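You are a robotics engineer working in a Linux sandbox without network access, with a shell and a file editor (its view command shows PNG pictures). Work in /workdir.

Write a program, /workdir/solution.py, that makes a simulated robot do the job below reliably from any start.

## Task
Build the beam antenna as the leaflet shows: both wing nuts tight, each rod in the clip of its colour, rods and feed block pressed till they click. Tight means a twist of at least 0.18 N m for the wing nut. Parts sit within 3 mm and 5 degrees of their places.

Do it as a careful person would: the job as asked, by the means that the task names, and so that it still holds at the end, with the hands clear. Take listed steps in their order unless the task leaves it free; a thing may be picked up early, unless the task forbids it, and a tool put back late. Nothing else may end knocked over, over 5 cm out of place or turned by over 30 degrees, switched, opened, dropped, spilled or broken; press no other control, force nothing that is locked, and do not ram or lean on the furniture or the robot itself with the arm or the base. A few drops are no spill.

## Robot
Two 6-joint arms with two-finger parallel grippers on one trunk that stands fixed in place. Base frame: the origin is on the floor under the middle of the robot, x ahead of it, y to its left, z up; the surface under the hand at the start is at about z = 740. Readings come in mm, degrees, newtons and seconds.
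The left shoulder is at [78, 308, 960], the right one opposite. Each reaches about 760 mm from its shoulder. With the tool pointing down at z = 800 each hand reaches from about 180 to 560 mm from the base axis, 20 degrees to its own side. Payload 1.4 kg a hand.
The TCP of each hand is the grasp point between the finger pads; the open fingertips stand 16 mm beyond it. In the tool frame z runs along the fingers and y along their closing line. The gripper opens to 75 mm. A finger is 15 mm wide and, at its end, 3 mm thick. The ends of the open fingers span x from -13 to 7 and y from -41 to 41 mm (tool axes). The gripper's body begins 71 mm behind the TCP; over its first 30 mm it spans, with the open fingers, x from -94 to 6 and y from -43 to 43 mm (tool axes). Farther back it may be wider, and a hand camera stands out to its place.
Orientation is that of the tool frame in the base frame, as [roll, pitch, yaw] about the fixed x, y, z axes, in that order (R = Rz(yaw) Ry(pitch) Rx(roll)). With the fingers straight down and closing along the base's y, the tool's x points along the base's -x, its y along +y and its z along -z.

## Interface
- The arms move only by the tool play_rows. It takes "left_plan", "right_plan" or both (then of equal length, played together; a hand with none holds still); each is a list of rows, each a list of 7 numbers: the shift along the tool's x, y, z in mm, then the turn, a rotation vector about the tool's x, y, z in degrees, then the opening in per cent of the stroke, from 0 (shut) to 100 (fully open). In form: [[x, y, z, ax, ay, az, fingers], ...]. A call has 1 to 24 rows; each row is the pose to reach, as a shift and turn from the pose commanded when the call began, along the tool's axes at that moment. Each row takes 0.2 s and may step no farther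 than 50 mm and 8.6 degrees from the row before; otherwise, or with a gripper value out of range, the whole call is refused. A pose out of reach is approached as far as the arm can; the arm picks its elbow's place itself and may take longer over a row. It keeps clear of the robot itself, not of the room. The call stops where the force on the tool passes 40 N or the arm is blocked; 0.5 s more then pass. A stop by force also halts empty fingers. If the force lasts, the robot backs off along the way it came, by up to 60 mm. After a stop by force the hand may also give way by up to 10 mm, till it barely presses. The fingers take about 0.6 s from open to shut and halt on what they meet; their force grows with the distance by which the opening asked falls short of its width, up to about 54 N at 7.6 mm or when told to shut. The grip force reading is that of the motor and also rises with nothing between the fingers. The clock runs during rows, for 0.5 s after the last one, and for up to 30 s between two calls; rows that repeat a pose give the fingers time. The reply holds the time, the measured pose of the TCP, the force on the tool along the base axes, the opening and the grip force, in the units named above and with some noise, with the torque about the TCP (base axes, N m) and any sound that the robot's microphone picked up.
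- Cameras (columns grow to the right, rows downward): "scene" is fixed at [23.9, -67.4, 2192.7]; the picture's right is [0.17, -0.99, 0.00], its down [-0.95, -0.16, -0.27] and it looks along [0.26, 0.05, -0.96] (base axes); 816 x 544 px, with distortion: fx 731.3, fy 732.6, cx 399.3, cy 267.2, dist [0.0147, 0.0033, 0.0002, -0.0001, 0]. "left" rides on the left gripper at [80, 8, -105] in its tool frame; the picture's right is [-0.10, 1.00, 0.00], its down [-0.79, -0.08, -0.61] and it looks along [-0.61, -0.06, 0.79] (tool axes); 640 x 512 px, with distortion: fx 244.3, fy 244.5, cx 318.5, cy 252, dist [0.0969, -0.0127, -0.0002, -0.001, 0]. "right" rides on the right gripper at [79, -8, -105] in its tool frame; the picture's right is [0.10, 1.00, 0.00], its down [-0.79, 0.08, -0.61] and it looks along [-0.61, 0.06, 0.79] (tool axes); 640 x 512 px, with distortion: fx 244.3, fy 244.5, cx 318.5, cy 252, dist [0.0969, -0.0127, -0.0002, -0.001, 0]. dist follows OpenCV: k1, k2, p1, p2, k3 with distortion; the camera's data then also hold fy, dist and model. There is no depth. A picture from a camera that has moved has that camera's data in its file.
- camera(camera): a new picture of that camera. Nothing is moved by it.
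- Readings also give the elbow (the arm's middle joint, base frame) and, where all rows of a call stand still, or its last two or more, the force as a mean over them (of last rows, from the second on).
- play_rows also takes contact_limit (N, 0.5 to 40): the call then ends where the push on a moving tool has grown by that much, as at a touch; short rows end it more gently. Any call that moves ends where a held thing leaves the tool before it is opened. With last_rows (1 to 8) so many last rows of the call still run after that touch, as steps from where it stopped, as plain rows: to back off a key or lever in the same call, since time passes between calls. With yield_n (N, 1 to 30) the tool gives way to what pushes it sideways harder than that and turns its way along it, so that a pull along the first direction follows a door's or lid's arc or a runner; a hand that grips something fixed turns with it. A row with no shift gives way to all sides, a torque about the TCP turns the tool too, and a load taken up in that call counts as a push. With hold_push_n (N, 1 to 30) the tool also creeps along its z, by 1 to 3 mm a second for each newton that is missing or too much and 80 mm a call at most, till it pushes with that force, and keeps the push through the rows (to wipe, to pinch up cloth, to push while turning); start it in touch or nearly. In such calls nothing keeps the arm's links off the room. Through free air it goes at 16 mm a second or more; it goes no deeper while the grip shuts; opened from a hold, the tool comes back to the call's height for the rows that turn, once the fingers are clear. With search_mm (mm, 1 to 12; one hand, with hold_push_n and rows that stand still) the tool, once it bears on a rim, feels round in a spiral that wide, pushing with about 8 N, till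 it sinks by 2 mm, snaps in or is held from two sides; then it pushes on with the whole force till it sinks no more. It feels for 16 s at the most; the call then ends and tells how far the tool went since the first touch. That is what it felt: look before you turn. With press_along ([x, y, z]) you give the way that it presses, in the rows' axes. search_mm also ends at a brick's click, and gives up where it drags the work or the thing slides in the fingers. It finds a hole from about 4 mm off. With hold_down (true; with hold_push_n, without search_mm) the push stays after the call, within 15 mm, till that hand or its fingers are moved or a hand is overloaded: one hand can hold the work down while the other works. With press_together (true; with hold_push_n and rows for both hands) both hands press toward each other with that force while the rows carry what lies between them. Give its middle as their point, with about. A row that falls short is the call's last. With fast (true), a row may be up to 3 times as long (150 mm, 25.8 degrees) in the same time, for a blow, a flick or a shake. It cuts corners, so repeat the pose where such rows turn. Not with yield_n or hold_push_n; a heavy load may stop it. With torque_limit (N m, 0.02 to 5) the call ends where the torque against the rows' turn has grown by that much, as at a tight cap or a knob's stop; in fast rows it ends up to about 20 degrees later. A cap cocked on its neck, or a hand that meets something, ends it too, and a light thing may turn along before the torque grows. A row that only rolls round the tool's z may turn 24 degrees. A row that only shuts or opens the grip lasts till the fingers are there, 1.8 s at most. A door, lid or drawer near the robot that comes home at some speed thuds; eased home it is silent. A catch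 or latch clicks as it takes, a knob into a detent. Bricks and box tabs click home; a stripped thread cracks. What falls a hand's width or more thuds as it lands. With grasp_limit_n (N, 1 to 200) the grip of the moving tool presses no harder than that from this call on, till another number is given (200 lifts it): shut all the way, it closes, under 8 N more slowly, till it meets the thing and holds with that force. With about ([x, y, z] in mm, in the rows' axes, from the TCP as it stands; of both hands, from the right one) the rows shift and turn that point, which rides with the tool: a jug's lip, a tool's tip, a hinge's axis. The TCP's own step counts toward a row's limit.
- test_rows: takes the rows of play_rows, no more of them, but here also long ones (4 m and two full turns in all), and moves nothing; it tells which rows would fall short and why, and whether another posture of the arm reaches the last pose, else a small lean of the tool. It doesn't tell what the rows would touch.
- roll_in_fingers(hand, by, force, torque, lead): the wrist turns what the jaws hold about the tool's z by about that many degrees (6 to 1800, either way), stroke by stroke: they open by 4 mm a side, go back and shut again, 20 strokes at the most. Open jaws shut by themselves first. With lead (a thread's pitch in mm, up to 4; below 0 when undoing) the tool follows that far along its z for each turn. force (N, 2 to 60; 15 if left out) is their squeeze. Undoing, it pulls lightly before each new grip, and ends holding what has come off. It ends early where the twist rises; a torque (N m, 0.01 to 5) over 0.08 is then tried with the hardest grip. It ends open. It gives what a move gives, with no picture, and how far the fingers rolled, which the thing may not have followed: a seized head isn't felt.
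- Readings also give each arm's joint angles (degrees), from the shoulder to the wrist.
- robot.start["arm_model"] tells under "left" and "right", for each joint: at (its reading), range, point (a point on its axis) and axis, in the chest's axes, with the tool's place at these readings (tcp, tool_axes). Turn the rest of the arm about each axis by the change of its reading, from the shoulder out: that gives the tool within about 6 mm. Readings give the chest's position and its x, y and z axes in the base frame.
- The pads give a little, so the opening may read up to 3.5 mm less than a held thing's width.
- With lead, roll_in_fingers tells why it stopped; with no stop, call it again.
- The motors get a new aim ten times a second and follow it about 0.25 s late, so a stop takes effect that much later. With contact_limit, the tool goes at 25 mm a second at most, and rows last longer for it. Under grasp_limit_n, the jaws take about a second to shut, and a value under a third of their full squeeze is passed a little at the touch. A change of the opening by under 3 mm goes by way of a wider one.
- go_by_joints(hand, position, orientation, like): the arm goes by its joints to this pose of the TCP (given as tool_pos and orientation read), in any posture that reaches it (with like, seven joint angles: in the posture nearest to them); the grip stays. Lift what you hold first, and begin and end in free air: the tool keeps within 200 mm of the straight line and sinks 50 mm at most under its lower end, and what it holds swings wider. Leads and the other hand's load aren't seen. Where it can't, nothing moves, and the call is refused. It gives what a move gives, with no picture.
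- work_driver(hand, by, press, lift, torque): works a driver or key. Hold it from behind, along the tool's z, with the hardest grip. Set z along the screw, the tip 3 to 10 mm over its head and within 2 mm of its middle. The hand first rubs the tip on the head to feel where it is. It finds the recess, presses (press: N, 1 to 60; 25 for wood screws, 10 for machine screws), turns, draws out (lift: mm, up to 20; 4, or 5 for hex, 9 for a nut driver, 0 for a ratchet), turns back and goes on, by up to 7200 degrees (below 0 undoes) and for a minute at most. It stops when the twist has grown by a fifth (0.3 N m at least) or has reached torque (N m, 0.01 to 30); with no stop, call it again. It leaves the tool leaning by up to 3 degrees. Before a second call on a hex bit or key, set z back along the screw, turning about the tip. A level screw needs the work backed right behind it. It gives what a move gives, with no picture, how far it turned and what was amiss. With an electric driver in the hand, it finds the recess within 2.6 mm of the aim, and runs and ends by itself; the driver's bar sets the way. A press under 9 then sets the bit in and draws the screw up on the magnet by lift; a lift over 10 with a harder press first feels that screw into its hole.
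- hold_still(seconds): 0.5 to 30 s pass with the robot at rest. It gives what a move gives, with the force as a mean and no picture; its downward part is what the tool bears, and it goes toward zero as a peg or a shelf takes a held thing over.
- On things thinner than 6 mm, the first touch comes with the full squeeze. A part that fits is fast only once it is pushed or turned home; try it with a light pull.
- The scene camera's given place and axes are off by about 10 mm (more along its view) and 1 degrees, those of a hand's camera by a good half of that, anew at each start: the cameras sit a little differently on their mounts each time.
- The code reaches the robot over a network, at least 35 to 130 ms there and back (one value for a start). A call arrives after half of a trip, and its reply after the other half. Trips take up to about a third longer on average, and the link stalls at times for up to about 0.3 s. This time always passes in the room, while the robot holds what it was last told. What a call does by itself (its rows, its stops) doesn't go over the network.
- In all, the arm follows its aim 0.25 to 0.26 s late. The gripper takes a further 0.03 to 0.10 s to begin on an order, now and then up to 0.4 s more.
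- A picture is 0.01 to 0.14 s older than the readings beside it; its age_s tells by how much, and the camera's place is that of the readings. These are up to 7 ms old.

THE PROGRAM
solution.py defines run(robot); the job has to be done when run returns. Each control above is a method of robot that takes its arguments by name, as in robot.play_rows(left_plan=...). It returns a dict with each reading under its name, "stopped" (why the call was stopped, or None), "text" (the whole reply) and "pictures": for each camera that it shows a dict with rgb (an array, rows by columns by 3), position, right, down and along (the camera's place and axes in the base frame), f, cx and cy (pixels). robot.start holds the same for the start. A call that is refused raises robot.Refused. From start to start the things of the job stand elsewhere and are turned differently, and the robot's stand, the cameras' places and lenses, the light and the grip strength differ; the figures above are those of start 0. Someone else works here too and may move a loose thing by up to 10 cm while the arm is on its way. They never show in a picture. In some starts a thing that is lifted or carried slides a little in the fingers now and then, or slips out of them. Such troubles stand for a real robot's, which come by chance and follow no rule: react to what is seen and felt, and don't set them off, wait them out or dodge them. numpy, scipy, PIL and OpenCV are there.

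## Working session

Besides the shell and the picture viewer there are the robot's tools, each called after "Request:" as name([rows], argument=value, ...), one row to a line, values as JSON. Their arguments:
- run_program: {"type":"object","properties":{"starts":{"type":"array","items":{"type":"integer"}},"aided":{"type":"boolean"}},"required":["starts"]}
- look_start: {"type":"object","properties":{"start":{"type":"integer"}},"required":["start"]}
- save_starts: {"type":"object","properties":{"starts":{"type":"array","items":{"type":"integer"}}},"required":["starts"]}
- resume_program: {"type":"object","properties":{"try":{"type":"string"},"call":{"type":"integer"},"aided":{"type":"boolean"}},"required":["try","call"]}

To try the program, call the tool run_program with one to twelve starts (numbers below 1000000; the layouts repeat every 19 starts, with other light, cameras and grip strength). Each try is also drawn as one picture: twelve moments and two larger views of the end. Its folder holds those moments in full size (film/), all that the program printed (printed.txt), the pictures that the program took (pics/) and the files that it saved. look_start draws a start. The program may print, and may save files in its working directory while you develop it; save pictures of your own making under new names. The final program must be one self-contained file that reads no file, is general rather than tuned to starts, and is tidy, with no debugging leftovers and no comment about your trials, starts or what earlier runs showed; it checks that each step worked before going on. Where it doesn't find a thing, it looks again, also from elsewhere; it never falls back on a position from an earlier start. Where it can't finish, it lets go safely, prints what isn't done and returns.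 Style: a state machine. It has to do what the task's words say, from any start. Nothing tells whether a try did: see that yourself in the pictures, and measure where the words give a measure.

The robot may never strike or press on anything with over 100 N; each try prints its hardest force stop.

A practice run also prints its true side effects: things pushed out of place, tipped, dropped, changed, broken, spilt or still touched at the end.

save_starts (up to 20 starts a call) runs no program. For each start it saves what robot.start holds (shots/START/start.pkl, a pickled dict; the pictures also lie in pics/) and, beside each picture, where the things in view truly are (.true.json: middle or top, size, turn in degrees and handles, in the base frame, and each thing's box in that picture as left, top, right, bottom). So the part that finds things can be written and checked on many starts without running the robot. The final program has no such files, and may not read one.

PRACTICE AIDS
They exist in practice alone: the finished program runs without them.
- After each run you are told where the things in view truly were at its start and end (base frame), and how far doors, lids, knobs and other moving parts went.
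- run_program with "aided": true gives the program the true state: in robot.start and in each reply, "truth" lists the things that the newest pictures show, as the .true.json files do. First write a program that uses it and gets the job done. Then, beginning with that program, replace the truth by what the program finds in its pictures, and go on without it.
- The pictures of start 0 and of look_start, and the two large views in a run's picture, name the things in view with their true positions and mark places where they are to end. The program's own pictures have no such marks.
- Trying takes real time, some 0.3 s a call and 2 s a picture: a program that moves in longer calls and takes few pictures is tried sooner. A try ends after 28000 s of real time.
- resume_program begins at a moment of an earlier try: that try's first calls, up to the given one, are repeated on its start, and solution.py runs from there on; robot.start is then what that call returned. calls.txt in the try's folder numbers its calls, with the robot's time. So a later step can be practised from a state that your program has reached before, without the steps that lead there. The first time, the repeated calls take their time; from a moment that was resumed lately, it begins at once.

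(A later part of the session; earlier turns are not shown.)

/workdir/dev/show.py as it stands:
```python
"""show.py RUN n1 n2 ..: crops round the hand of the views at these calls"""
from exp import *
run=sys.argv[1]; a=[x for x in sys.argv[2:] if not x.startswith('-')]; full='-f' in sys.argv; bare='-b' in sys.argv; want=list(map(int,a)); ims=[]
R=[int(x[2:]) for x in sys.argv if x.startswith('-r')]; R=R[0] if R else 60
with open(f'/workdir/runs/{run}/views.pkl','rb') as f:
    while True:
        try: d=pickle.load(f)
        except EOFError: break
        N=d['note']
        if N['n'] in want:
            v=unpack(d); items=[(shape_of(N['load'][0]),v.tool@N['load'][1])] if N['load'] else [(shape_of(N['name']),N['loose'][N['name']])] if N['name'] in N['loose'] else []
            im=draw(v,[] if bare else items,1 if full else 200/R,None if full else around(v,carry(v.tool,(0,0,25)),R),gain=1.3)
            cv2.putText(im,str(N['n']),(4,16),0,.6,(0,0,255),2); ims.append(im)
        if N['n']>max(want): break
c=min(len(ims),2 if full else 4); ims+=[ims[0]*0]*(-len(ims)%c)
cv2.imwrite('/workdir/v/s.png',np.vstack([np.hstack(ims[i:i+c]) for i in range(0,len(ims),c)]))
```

View /workdir/v/s1.png

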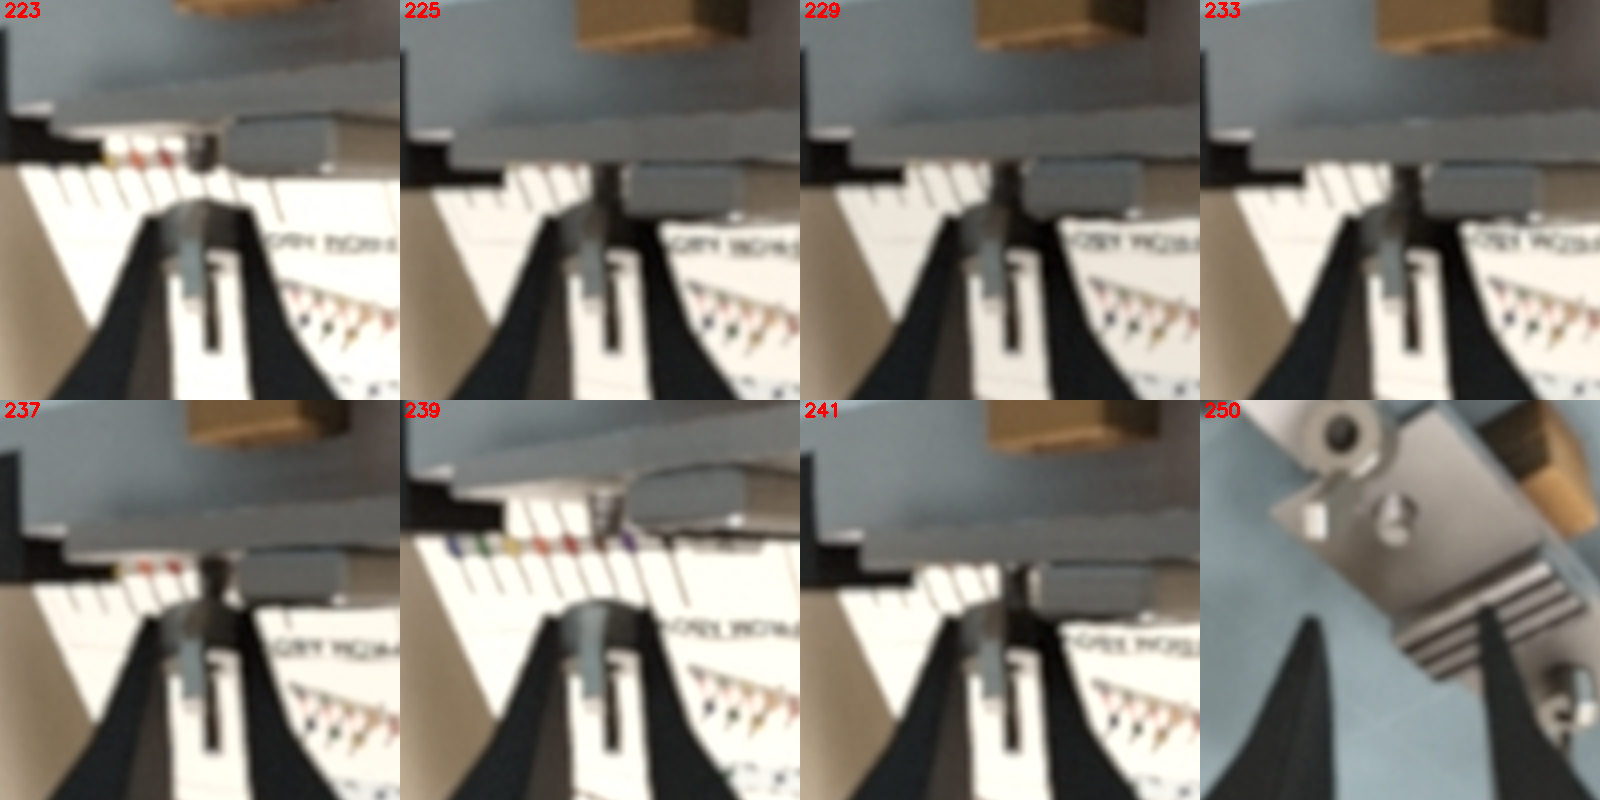

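View /workdir/v/s.png

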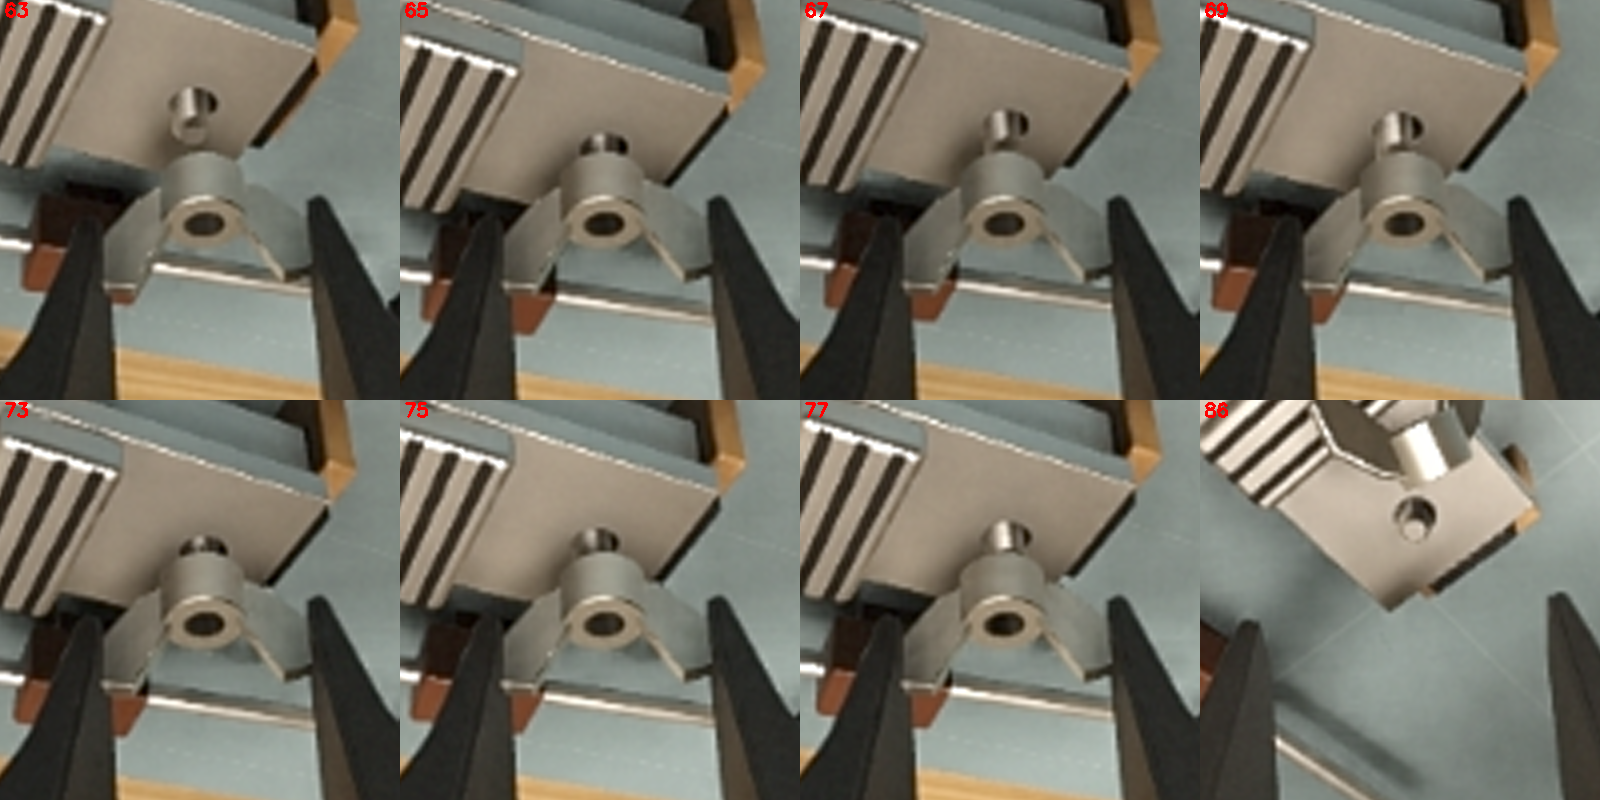

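```bash
cd /workdir/runs; for s in 39 40 41 43 44 45 46 47; do echo "-- $s"; awk '/== START_NUT/{f=1} f&&/ tap | started | tug /{print} f&&/ nut 0/{print; f=0}' 026_start$s/log.txt | sed -e 's/^\[\([0-9]*\) [0-9.]*\] */\1 /' -e 's/  */ /g' -e 's/False//' | cut -c1-125; done
```

```text
-- 39
93 tap 1 [0.63 0.5 0. ] [-0. 0.] [-0.67 1.95 -0.69 0.18 -0.07 0.26] [-1.2 -0.3 1.5] 
97 tap 2 [ 1. -0.57 -0.14] [ 0. -0.] [-0.15 0.96 -1.15 -0.02 -0.07 0.33] [ 0.6 -0.1 1.8] 
98 started 80 [-0.01 0.83 -1.18 1.36 0.38 -0.22] [-2.7 -3. -0.5] [0.09 0.02 0.05]
101 tug [-0.07 -0.65 -0.03]
105 nut 0.49 796.23 [ 0.41 -0.33 -0.82 0.04 0.12 -1.22]
-- 40
103 tap 1 [0.64 0.48 0. ] [-0. 0.] [-0.02 -0.78 -1.26 0.05 0.07 -0.17] [-3.4 -1.2 2.5] 
104 started 70 [ 0.2 -0.81 -0.45 -0.26 -0.14 0.2 ] [-1. -1.9 -0.7] [-0.02 -0.04 0.07]
107 tug [ 0.61 -0.05 0.09]
111 nut 0.58 796.14 [ 0.02 -0.53 -1.05 0.1 -0.03 1.17]
-- 41
94 tap 1 [ 0.74 -0.3 0. ] [-0. 0.] [-0.17 0.01 -0.9 0.13 0.21 -0.05] [-0.1 -0.9 4. ] 
95 started 80 [-0.23 0.59 -0.7 -0.06 0.05 0.63] [-0.2 0.1 1.9] [-0.19 -0.01 0.07]
98 tug [ 1.07 -0.02 0.15]
103 nut 0.73 796.58 [-0.68 -0.54 -0.4 -0. -0.03 0.25]
351 tap 1 [ 0.7 -0.38 0. ] [-0. 0.] [-0.29 0.21 -0.93 0.3 0.4 -0.01] [1.6 0.4 5.6] 
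352 started 90 [ 0.35 0.68 -0.46 0.3 -0.16 0.81] [ 0.6 -0.4 2.6] [-0.07 0.09 -0.01]
355 tug [ 0.65 -0.15 0.19]
360 nut 0.68 796.84 [-0.58 -0.41 -0.21 -0.03 0.01 -0. ]
-- 43
85 tap 1 [ 0.79 -0.13 0. ] [-0. 0.] [-1.89 0.91 -0.11 0.04 0.26 -0.17] [-0.9 0.9 3.9] 
89 tap 2 [ 1.83 -0.63 0.09] [ 0. -0.] [-1.99 0.86 -0.07 0.15 0.96 0.15] [1.9 0.9 5.7] 
93 tap 3 [ 2.92 -1.1 0.01] [0. 0.] [ 3.12 -0.99 0.32 0.06 -0.03 -0.1 ] [ 0.5 -0.3 6.5] 
97 tap 4 [ 1.21 -0.56 0.07] [-0.59 -0.1 ] [-1.24 0.86 -0.08 0.18 0.87 -0.13] [1.8 0.4 6.9] 
98 started 95 [-0.51 1.34 -0.4 0.21 -0.02 0.74] [-1.3 0.7 3.2] [-0.14 -0.02 0.04]
101 tug [ 0.3 -0.66 -0.18]
106 nut 0.74 796.64 [-0.55 -0.34 -0.27 0. -0.03 0.07]
265 tap 1 [ 0.76 -0.24 0. ] [-0. 0.] [-0.25 1.66 0.89 0.34 0.32 0.09] [-0.7 1.2 4.4] 
269 tap 2 [ 0.9 -1.15 -0.05] [ 0. -0.] [ 0.99 -1.27 1.49 0.07 0.15 -0.1 ] [0.3 0.7 6. ] 
273 tap 3 [ 0.36 -0.45 0.01] [0. 0.] [ 2.18 -0.98 1.53 -0. -0.21 0.02] [1. 0.2 6.7] 
277 tap 4 [-0.84 0.09 -0. ] [-0.59 -0.1 ] [-0.64 1.6 1.02 0.07 -0.05 -0.01] [-0.4 0.4 5.4] 
279 started 215 [ 0.53 2.84 0.87 0.44 -0.11 1.24] [1.6 1.2 3. ] [-0.14 0.06 0.02]
282 tug [1.36 0.37 0.87]
287 nut 0.72 796.41 [-0.51 -0.36 -0.29 -0.03 -0.04 0.86]
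-- 44
68 tap 1 [0.76 0.25 0. ] [-0. 0.] [-2.14 1.1 -0.56 -0. 0.64 0.12] [ 2.5 -0.2 5.8] 
72 tap 2 [ 1.94 -0.36 -0.07] [ 0. -0.] [ 0.54 -0.25 0.06 -0.16 0.07 -0.05] [-1.6 -0.5 0.9] 
73 started 70 [-0.74 -0.54 -0.5 0.05 0.4 0.44] [1.1 0.1 2.8] [-0.11 0.01 0.04]
76 tug [-0.99 -1.55 -1.34]
81 nut 0.68 796.73 [-1.27 -0.31 -0.28 -0.01 0.03 -0.43]
210 tap 1 [0.79 0.15 0. ] [-0. 0.] [ 0.41 -0.24 -1.46 -0.12 -0.04 -0.01] [-0.6 0. 4.8] 
211 started 120 [-1.32 -0.76 -1.52 -0.54 0.26 0.57] [-3.3 -2.1 0.1] [ 0.03 -0.01 0.03]
214 tug [-0.75 -1.41 -0.93]
219 nut 0.69 796.85 [-0.58 -0.5 -0.08 -0.05 -0.04 -0.8 ]
-- 45
91 tap 1 [ 0.77 -0.22 0. ] [-0. 0.] [-1.31 -0.44 -1.4 0.24 0.34 -0.09] [ 1.1 -0.4 3.4] 
95 tap 2 [1.49 0.02 0.05] [ 0. -0.] [-1.93 -0.36 -1.28 -0.02 0.4 -0. ] [-0.1 1. 3.9] 
99 tap 3 [2.55 0.22 0.05] [0. 0.] [ 2.07 0.31 -0.84 0.02 0.02 0.05] [-0.2 0.2 3.9] 
103 tap 4 [1.41 0.04 0.03] [-0.59 -0.1 ] [ 2.65 -0.53 -0.71 -0.08 -0.2 0.19] [1.3 0. 3.2] 
107 tap 5 [-0.38 0.28 -0.08] [ 0.68 -0.43] [-2.38 0.08 -1. 0.02 0.7 0.05] [ 2.2 -0.9 4.7] 
111 tap 6 [ 1.3 0. -0.1] [-0.26 0.97] [ 2.28 -0.69 -0.59 -0.04 -0.36 -0.07] [-1.1 -0.6 4.3] 
115 tap 7 [-0.09 0.91 -0.06] [-0.55 -1.07] [-1.76 0.37 -0.98 0.18 0.49 -0.24] [ 0.1 -1.2 5.1] 
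116 started 75 [-0.75 1.28 -0.74 -0.17 0.33 0.62] [ 0.3 -1. 1.7] [-0.09 0.01 0.03]
119 tug [-1.02 -1.61 -1.47]
124 nut 0.64 796.57 [-1.1 -0.25 -0.48 0. -0.04 0.74]
261 tap 1 [ 0.73 -0.32 0. ] [-0. 0.] [ 0.05 0.23 -0.14 0.13 0.02 -0.13] [-0.4 -0.1 3.3] 
262 started 80 [ 0.79 1.39 0.27 -0.1 -0.16 0.62] [ 1.7 -0.9 0.6] [0.02 0.09 0.04]
265 tug [ 0.68 -0.05 0.57]
270 nut 0.65 796.59 [-0.91 -0.16 -0.36 -0.02 -0.02 0.19]
-- 46
97 tap 1 [ 0.71 -0.37 0. ] [-0. 0.] [-0.36 -0.63 -1.04 -0.12 0.06 0.28] [-0.5 0.9 4.3] 
99 started 215 [ 0.01 -0.72 -0.35 0.08 -0.2 0.11] [ 2.4 -2.8 2. ] [0.27 0.09 0.05]
102 tug [ 0.35 -0.48 -0.5 ]
107 nut 0.54 796.34 [-0.39 -0.45 -0.38 0.05 -0.04 0.94]
225 tap 1 [ 0.67 -0.44 0. ] [-0. 0.] [ 1.99 -0.97 -1.5 -0.42 -0.2 0.05] [-0.3 0.1 1.3] 
229 tap 2 [-0.43 0.1 -0.03] [ 0. -0.] [ 1.33 -0.3 -1.05 -0.37 -0.46 -0.07] [-0.8 -0.3 0.9] 
233 tap 3 [-1.16 0.26 0.01] [0. 0.] [ 1.47 -0.65 -1.44 -0.44 -0.58 0.03] [-0.4 0.6 1.6] 
237 tap 4 [-1.97 0.62 -0. ] [-0.59 -0.1 ] [-3.16 2.43 -0.13 0.1 -0.22 -0.02] [-3.2 1.9 5.7] 
241 tap 5 [-0.55 -0.77 0.01] [ 0.68 -0.43] [ 0.77 -1.76 -1.57 -0.28 -0.57 -0.12] [-0.1 0.6 1.9] 
242 started 75 [-3.12 -0.13 -3.41 0. 0.86 0.03] [-0.8 0.3 -0.1] [-0.06 0.03 -0.02]
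245 tug [-3.19 -5.01 -0.41]
250 nut 0.23 796.9 [ 0.19 -0.3 -0.13 -0.03 -0.01 -5.27]
-- 47
95 tap 1 [ 0.79 -0.1 0. ] [-0. 0.] [ 0.24 -1.01 -0.11 -0.05 0.03 -0.04] [0.1 0.5 4.6] 
96 started 75 [ 0.02 -0.15 -0.85 0.09 -0.02 0.3 ] [-1.2 0.6 0. ] [0.01 0.07 0.08]
99 tug [ 0.94 -0.09 -0.11]
104 nut 0.8 796.8 [-0.33 -0.19 -0.11 0.02 -0.04 0.41]
240 tap 1 [ 0.78 -0.19 0. ] [-0. 0.] [-0.82 0.51 -0.66 0.38 0.28 -0.36] [-0.4 0.4 1.9] 
241 started 100 [-1.18 1.44 -1.12 -0. 0.11 0.59] [ 0.1 -0.2 -2.1] [0.02 0. 0.07]
244 tug [-0.19 -1.55 -1.19]
249 nut 0.76 796.69 [-0.26 -0.35 -0.24 0.02 -0.02 -0.27]
```

```bash
cd /workdir/runs; cat > ../dev/lg <<'E'
#!/bin/bash
# lg RUN from to [keep looks]
awk -v a=$2 -v b=$3 '{n=substr($1,2)+0} n>=a&&n<=b' /workdir/runs/$1/log.txt | grep -v "${4:- look }" | sed -e 's/^\[\([0-9]*\) [0-9.]*\] */\1 /' -e 's/  */ /g' -e 's/\[ /[/g' -e 's/ cpu.*//' -e 's/\([0-9]\.[0-9]\)[0-9]\([] ]\)/\1\2/2g' | cut -c1-${W:-150}
E
chmod +x ../dev/lg; ../dev/lg 026_start40 205 246; echo; ../dev/lg 026_start42 40 116
```

```text
205 stroke right 90 40 11.3 [-0.59 0.5 0.3 0.2 -0.2 0.0]
206 turned 89.89 False None [-2.3 -4.9 -0.2] [0.0 -0.0 0.0]
207 == TIGHTEN nut 1
210 nut 0.62 792.4 [0.2 -0.0 0.1 0.0 0.0 0.0]
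214 stroke right 90 -40 30.9 [0.39 1.6 2.7 -0.0 -0.5 0.2]
215 turned 89.81 False None [-2. -2.6 -0.3] [0.1 0.0 0.0]
216 == TIGHTEN nut 1
219 nut 0.63 792.2 [0.5 -0.2 0.0 -0.1 -0.1 1.1]
221 stroke right 90 -40 11.3 [-0.9 0.29 0.3 0.3 -0.1 0.2]
222 turned 89.42 False None [-0.9 -2.1 -0.7] [-0.1 -0.0 0.0]
223 == TIGHTEN nut 1
226 nut 0.63 791.9 [0.2 -0.1 0.0 0.0 0.0 -1.3]
228 stroke right 95 40 30.8 [-0.14 0.2 -1.4 0.2 -0.1 -0.2]
229 turned 94.41 False None [-2.2 -2.5 -0.2] [-0.1 -0.0 0.0]
230 == TIGHTEN nut 1
233 nut 0.37 791.4 [0.1 -0.1 -0.2 -0.0 -0.0 -7.2]
233 nut 0.4 791.6 [0.47 -0.2 -0.1 -0.0 -0.0 24.5 ]
233 LOST nut 1 [-1.18 218.3 791.7]
233 == SEEK
236 TROUBLE the right arm stopped: stopped in row 7 (right hand): the held thing left the tool; the commanded pose is now the measured one
236 == RECOVER nut 1
236 == CHOOSE
236 == SEEK
241 seen nut 1 0.62 0.0 [-132.8 114.9 762.4] 0.59
241 == SEEK
241 == CHOOSE
241 plan nut 1 0.95 right 31.6 43.6 False 30.0
241 == PICK nut 1
244 follow nut 1 0.19 0.3 [0.4 0.7 0.2 0.0 0.0 -0.1] [-3.2 2.3 0.0 -0.4 -0.2 -2.0]
244 LOST nut 1 [-132.86 114.9 752. ]
244 == SEEK

40 follow nut 1 0.56 0.6 [-0. 0.0 -0.0 0.3 -0.2 -0.1] [-1.5 3.3 0.7 5.6 -3.2 4.9]
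42 at grasp [0. -0.13 -1.1 -0.0 -0.2 0.0] [1.9 0. 0. ]
44 grip 1.7 0.0 0.0 [-1.66 -0.9 -0.0 1.0 -2.4 10.1] [0. 0. 0. 0. 0. 0.]
47 follow nut 1 0.43 0.6 [-0.8 0.3 -0.1 0.1 1.0 1.2] [-3.2 0.9 0.4 -0.2 2.1 9.5]
47 == CHOOSE
47 plan nut 1 3.64 left 2.6 16.0 True 40.6
47 == PICK nut 1
50 follow nut 1 0.0 0.0 [0. 0. 0. 0. 0. 0.] [0. 0. 0. 0. 0. 0.]
50 LOST nut 1 [32.19 45.2 752.2]
50 == SEEK
54 seen nut 1 0.58 0.2 [33.5 43.7 760.6] 0.89
62 seen nut 1 0.72 0.3 [9.9 129.6 760.1 ] 113.29
62 == SEEK
62 == CHOOSE
62 plan nut 1 inf left 31.6 43.6 True 113.29
62 plan bracket 0.16 left 18.5 30.5 False 20.0
62 == PICK bracket
65 follow bracket 0.64 0.6 [0.4 0.0 0.0 -0.1 -0.2 -0.1] [0.8 0.0 -0.1 -1.3 -0.6 -0.7]
69 at grasp [0.6 0.01 -0.4 -0.0 -0.3 0.0] [-1.5 1. 0.9]
71 grip 17.1 0.68 0.7 [0.6 -0.1 0.6 0.3 -0.3 0.2] [0.3 -0.3 -0.0 -0.2 -0.5 0.2 ]
72 == CARRY bracket
73 load 0.69 0.7 17.1 [-0.1 0.0 0.0 -0.1 -0.1 -0.1] [-0.5 0.0 0.3 -0.1 -0.6 -0.3]
73 destination -0.32 True [-0.3 188.9 785.7 ]
74 == INSERT bracket
75 load 0.65 0.6 17.1 [-0.1 0.0 0.0 -0.0 -0.0 -0.0] [-0.3 0.0 0.3 -0.0 -0.1 -0.1]
77 load 0.67 0.6 17.1 [-0.0 0.0 0.0 -0.0 -0.0 -0.0] [-0.2 0.0 0.2 -0.0 -0.2 -0.1]
79 tap 1 [0.77 -0.2 0. ] [-0. 0.] [-1.5 0.5 0.8 0.4 0.5 0.0] [-0.2 1.2 3.8] False
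80 press 3 [-0.44 -0.6 1.1 0.4 0.0 0.1] [1.8 -1. 5.1] False
84 offset bracket 0.59 [-0.5 1.1 0.4 -0.8 -1.0 -1.4]
84 == CHOOSE
84 plan nut 1 inf left 31.6 43.6 False 113.29
84 LOST nut 1 [19. 129.74 763.9]
84 == SEEK
88 seen nut 1 0.61 0.1 [27.9 46.4 762.3] 9.04
88 == SEEK
88 == CHOOSE
88 plan nut 1 3.92 left 2.6 20.0 False 37.07
88 == PICK nut 1
91 follow nut 1 0.0 0.0 [0. 0. 0. 0. 0. 0.] [0. 0. 0. 0. 0. 0.]
91 LOST nut 1 [28.36 47.9 752.6]
91 == SEEK
95 seen nut 1 0.55 0.1 [33.7 43.5 760.4] 2.23
103 seen nut 1 0.6 0.3 [17.81 139.5 764.6] 127.35
103 == SEEK
103 == CHOOSE
103 plan nut 1 inf left 31.6 43.6 False 127.35
103 LOST nut 1 [14.8 146.78 770.6]
103 == SEEK
107 seen nut 1 0.56 0.1 [30.2 45.5 761.4] 14.34
115 seen nut 1 0.59 0.2 [15.2 135.1 760.9] 126.4
115 == SEEK
115 == CHOOSE
115 plan nut 1 inf None 0.0 0.0 False None
115 == FINISH nut 1
```

```bash
cd /workdir/dev; ./lg 026_start42 0 40; python show.py 026_start42 40 44 47 50 -r90;  cp ../v/s.png ../v/s1.png; python show.py 026_start40 219 226 233 239 -r90; python - <<'E'
import cv2,numpy as np
cv2.imwrite('/workdir/v/s.png',np.vstack([cv2.imread('/workdir/v/s1.png'),cv2.imread('/workdir/v/s.png')]))
E
```

```text
0 == LOCATE None
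2 == SURVEY None
27 seen red 0.81 0.2 [-183.8 -271.8 763.6] 0.38
27 seen feed 0.8 0.36 [-171.9 -378.0 767.0] 2.71
27 seen yellow 0.76 0.1 [109.3 -365.2 763.1] 0.99
27 seen white 0.71 0.2 [-30.0 -331.0 768.0] 0.52
27 seen bracket 0.68 0.2 [-190.0 198.0 757.9] 0.37
27 seen green 0.68 0.1 [-95.6 146.0 763.0] 2.18
27 seen nut 1 0.66 0.2 [35.3 43.0 761.2] 1.95
27 seen blue 0.65 0.2 [-93.0 -82.1 763.3] 0.37
27 seen nut 2 0.64 0.2 [-186.9 41.1 761.3] 1.04
27 seen orange 0.63 0.2 [-159.0 325.2 764. ] 1.64
27 seen brown 0.61 0.1 [67.0 212.0 763.2] 2.08
27 seen black 0.6 0.17 [-59.3 338.2 766.6 ] 0.39
27 == SEEK
27 == CHOOSE
27 plan nut 1 3.8 left 2.6 12.0 True 34.92
27 == PICK nut 1
31 follow nut 1 0.57 0.5 [-0.4 0.4 -0.0 -0.0 -0.0 -0.3] [-0.4 0.9 0.0 -0.3 -1.2 -0.4 ]
33 at grasp [0.49 -0.4 -0.3 0.0 0.0 -0.1] [-2.7 1.7 0.6]
35 grip 2.0 0.0 0.36 [0.8 0.3 0.0 2.9 -6.5 0.9] [0.2 -0.4 4.8 12.5 3.7 1.3]
38 follow nut 1 0.63 0.6 [0.6 0.6 -0.0 -0.7 -0.3 0.5] [0.9 0.1 -0.3 -1.3 -0.5 0.5]
38 == CHOOSE
38 plan nut 1 3.53 left 2.6 12.0 True 35.41
38 == PICK nut 1
40 follow nut 1 0.56 0.6 [-0. 0.0 -0.0 0.3 -0.2 -0.1] [-1.5 3.3 0.7 5.6 -3.2 4.9]
```

View /workdir/v/s.png

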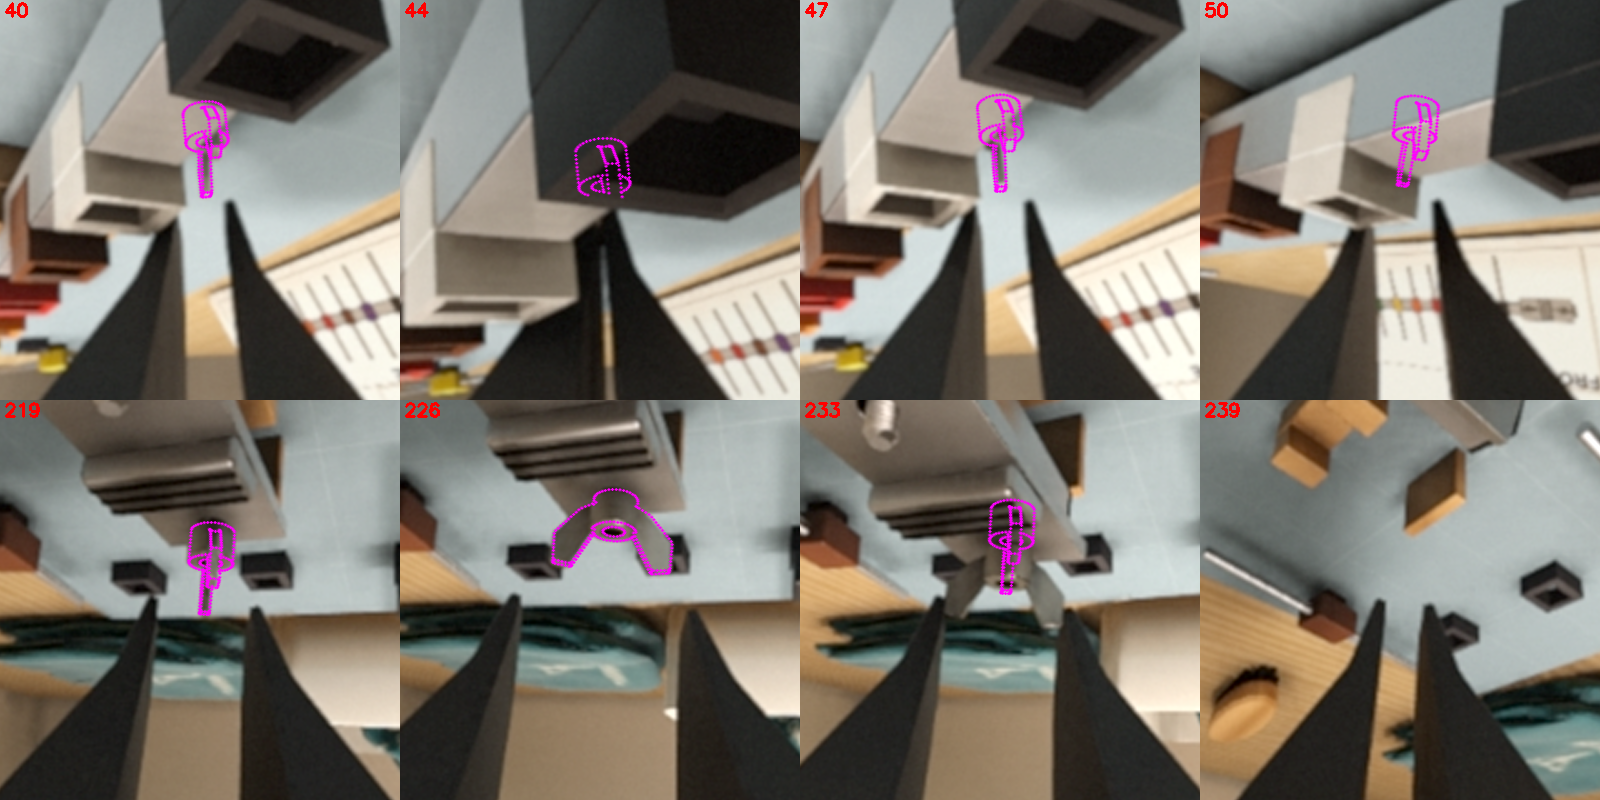

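```bash
cd /workdir; cat src/f_parts.py
```

```text
# ---------------------------------------------------------------------------- finding the parts

AREA = np.array([[-235.0, -490], [225, 490]])


def kind_of(name):
    return "rod" if name in CLIPS else name.split()[0]


def leaning(down):
    """The pose in which this direction of a part points down."""
    down = unit(np.array(down, float))
    return inverse(frame(Y if abs(down[0]) > 0.9 else X, -down))


RESTS = {"rod": [leaning(down) for down in (-Z, X, Z)],
         "feed": [leaning(down) for down in (-Z, X, Y, (0.55, 0, 0.83))],
         "nut": [leaning(down) for down in (-Z, Y, (0, 0.92, 0.39), (0.77, 0, -0.64), Z)],
         "bracket": [leaning(down) for down in (-Z, Y, (0.22, 0, 0.97))]}
HUB = np.array(list(itertools.product((-8, 8), (-12, -9, 9, 12), (11, 16, 21))), float)
HUES = {"brown": 196, "red": 220, "orange": 173, "yellow": 142, "green": 78, "blue": -11, "feed": 281}
RARITY = {"rod": (0, 0.01, 0.03), "feed": (0, 0.02, 0.05), "nut": (0, 0.02, 0.08), "bracket": (0, 0.1, 0.05)}
CORES = {"rod": 15.8 * Z, "feed": 15 * Z, "nut": 8 * Z, "bracket": 4 * Z}


@dataclasses.dataclass
class Sighting:
    """A part that was recognised, how well it matched, and by how much it beat other ways of lying."""
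    name: str
    pose: np.ndarray
    score: float
    margin: float = 0.0

    @property
    def sure(self):
        return self.score > 0.58 and self.margin > 0.08


def mark_odd(view, bench):
    """Notes how unlike the bare mat or table each pixel is, from 1 to 255, or 0 where that cannot be told."""
    red, green, blue = np.log(cv2.GaussianBlur(view.rgb.astype(np.float32), (0, 0), 1) + 10).transpose(2, 0, 1)
    light, hue = (red + green + blue) / 3, np.dstack([blue - red, 2 * green - red - blue])
    high, wide = light.shape
    grid = np.stack(np.meshgrid(np.arange(0, wide, 8) + 3.5, np.arange(0, high, 8) + 3.5), -1)
    spots = [cv2.resize(view.on_level(grid, z).reshape(*grid.shape[:2], 3).astype(np.float32), (wide, high))[..., :2]
             for z in (MAT, TABLE)]
    top, foot = (np.maximum(MAT_LOW - spot, spot - MAT_HIGH).max(2) for spot in spots)
    view.blind = view.blind | view.covered([(bench.assembly, bench.boom)], 2)
    free = ~(view.blind | view.covered([(BOARD, np.eye(4))], 2) | (grown(top < 0, 2) & grown(top > 0, 2)))
    free &= ((top < 0) | ~grown(foot < 0, 2)) & (spots[1][..., 0] > AREA[0, 0])
    slope = cv2.erode(cv2.dilate(np.hypot(*np.gradient(light)), np.ones((5, 5))), np.ones((7, 7)))
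    view.odd, view.white = np.zeros(light.shape, np.uint8), None
    for zone, sample, tolerance in ((top < 0, top < -3, (0.1, 0.1, 0.05)), (top > 0, (top > 3) & (foot < 35), (0.25, 0.2, 0.1))):
        lights, hues = light[sample & free][::5], hue[sample & free][::5]
        if len(lights) < 60:
            continue
        usual = np.linalg.norm(hues - np.median(hues, axis=0), axis=1)
        usual = usual <= max(3 * tolerance[0], np.median(usual))
        if view.white is not None:
            usual &= hues[:, 0] < max(view.white[1] - 0.28, np.median(hues[usual, 0]))
            tolerance = np.multiply(tolerance, np.clip((view.white[1] - np.median(hues[:, 0])) / 0.75, 0.5, 1))
        rows = np.c_[lights, hues][usual][np.argsort(lights[usual])]
        curve = np.array([np.median(group, axis=0) for group in np.array_split(rows, 8)])
        view.white = curve[5] if view.white is None else view.white
        off = sum(((hue[..., k] - np.interp(light, curve[:, 0], curve[:, k + 1])) / tolerance[k]) ** 2 for k in (0, 1))
        plain = (zone & free & (off < 0.5)).astype(np.float32)
        level = (cv2.blur(plain * light, (41, 41)) + 0.01 * curve[4, 0]) / (cv2.blur(plain, (41, 41)) + 0.01)
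        off += np.maximum((light - level) / 0.22, (level - light) / 0.7) ** 2 + (slope / tolerance[2]) ** 2
        off = off ** 2
        view.odd[zone & free] = (1 + 254 * off / (1 + off))[zone & free]


def filled(views, points):
    """How surely these points lie in something, by all pictures that show them, and the weight of those pictures."""
    total, weights = np.zeros(points.shape[:-1], np.float32), np.zeros(points.shape[:-1], np.float32)
    for view in views:
        u, v = np.moveaxis(np.rint(view.pixels(points)).astype(int), -1, 0)
        high, wide = view.odd.shape
        odd = view.odd[v.clip(0, high - 1), u.clip(0, wide - 1)] * ((u >= 0) & (u < wide) & (v >= 0) & (v < high))
        weight = (odd > 0) * (250 ** 2 / ((points - view.pose[:3, 3]) ** 2).sum(-1)) ** 2
        total, weights = total + weight * np.log(0.15 + odd / 300), weights + weight
    return (np.exp((total - 0.06) / (weights + 0.06)) - 0.15) / 0.85, weights


def likely_spots(views, area):
    """Where small things stand out from the ground, the clearest first."""
    grid = np.stack(np.meshgrid(*(np.arange(low, high, 3.0) for low, high in area.T), [0], indexing="ij"), -1)[:, :, 0]
    grid[..., 2] = ground(grid)
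    inside = np.mean([filled(views, grid + height * Z)[0] for height in (4, 10, 16)], axis=0).astype(np.float32)
    core, body, around = (cv2.GaussianBlur(inside, (0, 0), width) for width in (1.2, 3.5, 13))
    score = (core + body) / 2
    peaks = (score == cv2.dilate(score, np.ones((9, 9), np.uint8))) & (core > 0.3) & (score > 1.1 * around + 0.1)
    peaks &= (headroom(grid + 12 * Z) > -12) & (abs(grid[..., :2]) > (14, 245)).any(-1)
    return grid[peaks][np.argsort((1.5 * around - score)[peaks])]


def model(kind):
    return SHAPES["blue" if kind == "rod" else kind]


def laid(kind, pose):
    """This pose raised or lowered till the part touches the ground."""
    points = carry(pose, model(kind).cloud)
    return shift(0, 0, (ground(points, -3) - points[:, 2]).max()) @ pose


@functools.lru_cache(maxsize=None)
def templates(kind):
    """For each way that a part may lie: its poses, and for each pose points inside it and a halo round it."""
    shape, core = model(kind), CORES[kind]
    inside = np.vstack([corners.mean(0) + 0.85 * (shape.cloud[shape.within(k)] - corners.mean(0))
                        for k, corners in enumerate(shape.corners)])
    cell = 3 if kind == "nut" else 7
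    inside = thinned(inside - core + cell / 2, cell) + core - cell / 2
    if kind == "rod":
        inside = np.vstack([inside[abs(inside[:, 1]) < 14], core + np.outer(np.r_[-65:-17:3, 20:66:3], Y)])
    ring = 6.5 * np.array([[np.cos(t), np.sin(t), 0] for t in np.arange(8) * np.pi / 4])
    groups = []
    for rest in RESTS[kind]:
        leans = {"rod": [a * cross(rest[:3, 1], Z) for a in (-19, -10, 10, 19)],
                 "bracket": [22 * X, -22 * X, 14 * Y, -14 * Y]}.get(kind)
        for choices in filter(None, ([0 * X], leans)):
            group = []
            for lean in choices:
                lying = turn(lean) @ rest @ shift(-core)
                halo = (carry(lying, thinned(shape.cloud, 4))[:, None] + ring).reshape(-1, 3)
                halo = halo[cKDTree(carry(lying, shape.cloud)[:, :2]).query(halo[:, :2])[0] > 4.2]
                halo = halo[np.linspace(0, len(halo) - 1, len(inside)).astype(int)]
                points = np.vstack([carry(lying, inside), halo, carry(lying, shape.hull)]).astype(np.float32)
                turns = [turn(yaw * Z) for yaw in range(0, 360, 5 if kind == "rod" else 10)]
                group += [(T @ lying, carry(T, points).astype(np.float32)) for T in turns]
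            groups.append([choices is not leans, *(np.array(column) for column in zip(*group))])
    return len(inside), groups


def guesses(views, spot, kinds, count):
    """For each kind of part and way of lying, so many poses near this spot that best fit what stands out."""
    reach = 95 if "rod" in kinds else 70
    ticks = [np.arange(-reach, reach + 1, 2.5)] * 2 + [np.arange(0, 66, 2.5)]
    corner = np.array([spot[0] - reach, spot[1] - reach, TABLE])
    space = filled(views, np.stack(np.meshgrid(*ticks, indexing="ij"), -1) + [spot[0], spot[1], TABLE])[0]
    strides = np.array(space.strides) // space.itemsize
    for kind in kinds:
        half, groups = templates(kind)
        sides = range(-10, 11, 2) if kind == "bracket" else range(-4, 5)
        steps = np.array(list(itertools.product(sides, sides, [0])))
        for flat, poses, points in groups:
            hull = points[:, 2 * half:] + spot * [1, 1, 0]
            middle = np.c_[np.tile(spot[:2], (len(poses), 1)), (ground(hull, -3) - hull[..., 2]).max(1)]
            cells = np.rint((points[:, :2 * half] + middle[:, None] - corner) / 2.5).astype(np.int32) @ strides
            weights = np.repeat([1, -1], half).astype(np.float32) / half
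            scores = np.array([space.take(cells + step @ strides, mode="clip") @ weights for step in steps])
            scores -= (0.004 if kind == "bracket" else 0.015) * np.linalg.norm(steps, axis=1)[:, None]
            for _ in range(count * (2 if kind == "feed" else 1)):
                step, k = np.unravel_index(scores.argmax(), scores.shape)
                if scores.max() > 0.25 / count:
                    yield kind, flat, laid(kind, shift(middle[k] + 2.5 * steps[step]) @ poses[k])
                alike = np.einsum("nij,ij->nj", poses[:, :3, :3], poses[k, :3, :3])
                alike = (abs(alike[:, :2]) > 0.95).all(1) & (alike[:, 2] > 0.95)
                scores[np.ix_(np.linalg.norm(steps - steps[step], axis=1) < (4 if kind == "rod" else 99), alike)] = 0


def other_ways(kind, pose):
    """The poses in which a part would look much the same as in this one."""
    core, length = carry(pose, CORES[kind]), Y if kind in ("rod", "feed") else X
    for rest, half in itertools.product(RESTS[kind], (0, 180)):
        yaw = heading(pose[:3, :3] @ length) - heading(rest[:3, :3] @ length) + half
        if half == 0 or abs(rest[2, 2]) < 0.99:
            yield kind, True, laid(kind, shift(core) @ turn(yaw * Z) @ rest @ shift(-CORES[kind]))


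def best_views(views, spot, most=4):
    probes = spot + np.array(list(itertools.product((-18, -6, 6, 18), (-18, -6, 6, 18), [12])))
    weights = np.array([filled([view], probes)[1].mean() for view in views])
    return [views[k] for k in np.argsort(-weights)[:most] if weights[k] > 0.08 * weights.max()]


def colour_at(views, points):
    """The lightness and the hue that these points show, against those of a grey as light as the mat."""
    rows = [np.zeros((0, 4))]
    for view in views:
        pixels = view.pixels(points)
        if view.white is not None and (seen := view.shows(pixels)).any():
            red, green, blue = np.log(view.sample(view.tones, pixels[seen]).reshape(-1, 3) + 10).T
            tint = np.c_[(red + green + blue) / 3, blue - red, 2 * green - red - blue] - view.white
            rows.append(np.c_[tint, np.maximum(red, blue)])
    rows = np.vstack(rows)
    if not len(rows):
        return np.zeros(3)
    unbleached = rows[rows[:, 3] <= max(np.log(245), np.percentile(rows[:, 3], 25))]
    return np.median(unbleached[:, :3], axis=0) + [0, 0.15, 0.04]


def colour_misfit(colour, name):
    """How badly a colour suits a part; up to 1 is usual."""
    light, strength = colour[0], norm(colour[1:])
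    if name in HUES:
        return abs(wrap(heading(colour[1:]) - HUES[name])) / 11 + max(0, 0.42 - strength) / 0.08
    return strength / 0.22 + {"black": max(0, light + 1), "white": max(0, -0.8 - light)}.get(name, 0) / 0.15


def ends_swapped(views, pose):
    """Whether the white rod's purple socket shows where this pose has its plug, or white where it has the socket."""
    rim = np.array([(x, y, 0) for x in (-6, 6) for y in range(-6, 7, 3)], float)
    wrong = []
    for view, (points, purple) in itertools.product(views, ((rim + 31.8 * Z, True), (rim * [0.8, 0.8, 1], False))):
        points = points[~SHAPES["white"].hides(carry(inverse(pose), view.pose[:3, 3]), points)]
        if len(points) > 4 and (colour := colour_at([view], carry(pose, points))).any():
            wrong.append((colour[2] < -0.25) != purple)
    return np.mean(wrong) if wrong else 0.5


def recognise(views, spot, names, things, obstacles, thorough=False):
    """Which of these parts lies at a spot, and how. None if nothing fits."""
    def tried(kind, flat, pose):
        doubt = [3, 3, 0.6, 1, 1, 5] if flat else [3, 3, 2, 6, 6, 5]
        pose = fit(model(kind), pose, views, doubt, (10, 3), things, most=110)[0]
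        inside = carry(pose, thinned(model(kind).cloud, 5))
        colour = colour_at(views, carry(pose, HUB) if kind in ("rod", "feed") else inside)
        misfit, name = min((colour_misfit(colour, name), name) for name in names if kind_of(name) == kind)
        pose, found, _ = fit(shape_of(name), pose, views, [1, 1, 1, 4, 4, 3], (3, 2), things, most=110)
        touch = min(pose[2, 3] - laid(kind, pose)[2, 3], obstacles.tree.query(inside, distance_upper_bound=20)[0].min())
        empty = 0.55 - filled(views, inside)[0].mean()
        flaws = np.maximum([abs(touch) - 1.5, misfit - 1.3, empty], 0) @ [0.03, 0.15, 0.6]
        flaws += RARITY[kind][np.searchsorted((40, 135), angle(pose[:3, 2], Z))]
        if name == "white":
            flaws += 0.1 * ends_swapped(views, pose)
        return Sighting(name.split()[0], pose, found - flaws)

    colour = colour_at(views, spot + np.array(list(itertools.product((-4, 0, 4), (-4, 0, 4), (10, 16)))))
    kinds = {kind_of(name) for name in names}
    if norm(colour[1:]) > 0.85:
        kinds &= {"rod", "feed"}
    if colour_misfit(colour, "feed") > 3.5:
        kinds -= {"feed"}
    held = [("rod", True, shift(*place, MAT + 3.8)) for place in HOLDERS if norm(spot[:2] - place) < 30]
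    starts = [*guesses(views, spot, sorted(kinds), 2 if thorough else 1), *(held if "rod" in kinds else ())]
    results = sorted((tried(*start) for start in starts), key=lambda r: -r.score)
    if not results or results[0].score < 0.25:
        return None
    random, best = np.random.default_rng(0), results[0]
    for _ in range(3 if thorough else 1):
        close = sorted((r for r in results if r.score > best.score - 0.08), key=lambda r: r.score)
        for kind, result in {kind_of(r.name): r for r in close}.items():
            results += [tried(*start) for start in other_ways(kind, result.pose)]
        for step in random.standard_normal((10 * thorough, 6)) * [6, 6, 0, 10, 10, 4]:
            near = sorted(results, key=lambda r: -r.score)[random.choice([0, 0, 0, 1, 2]) % len(results)]
            kind, core = kind_of(near.name), shift(CORES[kind_of(near.name)])
            results.append(tried(kind, False, laid(kind, nudge(near.pose @ core, step) @ inverse(core))))
        best = max(results, key=lambda r: r.score)
    best.margin = best.score - max([0.3] + [r.score for r in results if kind_of(r.name) != kind_of(best.name)
                                           or angle(r.pose[:3, 2], best.pose[:3, 2]) > 35])
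    return best


def find_parts(views, names, bench, area=AREA):
    """Looks for these parts in the pictures.

    Gives the best sighting of each that was seen, and the spots where something else or nothing certain lies.
    """
    things = [item for item in bench.things() if not any(item[1] is bench.loose.get(name) for name in names)]
    obstacles = Obstacles([carry(pose, shape.cloud) for shape, pose in things])
    for view in views:
        if view.odd is None:
            mark_odd(view, bench)
    holders = [np.array([*place, MAT]) for place in HOLDERS if (area[0] < place).all() and (place < area[1]).all()]
    spots, sightings, doubtful, wanted = list(likely_spots(views, area)), [], [], list(names)
    spots[len(names):len(names)] = holders

    def explained(spot):
        whole = not any(spot is holder for holder in holders)
        return any(np.linalg.norm((carry(pose, shape.cloud if whole else [shape.middle]) - spot)[:, :2], axis=1).min() < 8
                   for shape, pose in things[2:])

    for thorough, queue in ((False, spots), (True, doubtful)):
        for spot in list(queue[:len(wanted) + 4] if thorough else queue[:2 * len(names) + 20]):
            if not wanted or explained(spot):
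                continue
            seen = recognise(best_views(views, spot), spot, wanted, things, obstacles, thorough)
            if seen and seen.sure:
                wanted.remove(next(name for name in wanted if name.split()[0] == seen.name))
                things.append((SHAPES[seen.name], seen.pose))
            elif not thorough and (seen or not any(spot is holder for holder in holders)):
                doubtful.append(spot)
            sightings += [seen] * bool(seen)
    found = {}
    for seen in sorted(sightings, key=lambda r: -r.score - r.sure):
        free = [name for name in names if name.split()[0] == seen.name and name not in found]
        core = carry(seen.pose, CORES[kind_of(seen.name)])
        if free and all(norm(core - carry(r.pose, CORES[kind_of(r.name)])) > 16 for r in found.values()):
            found[free[0]] = seen
    return found, [spot for spot in doubtful if not explained(spot)]
```

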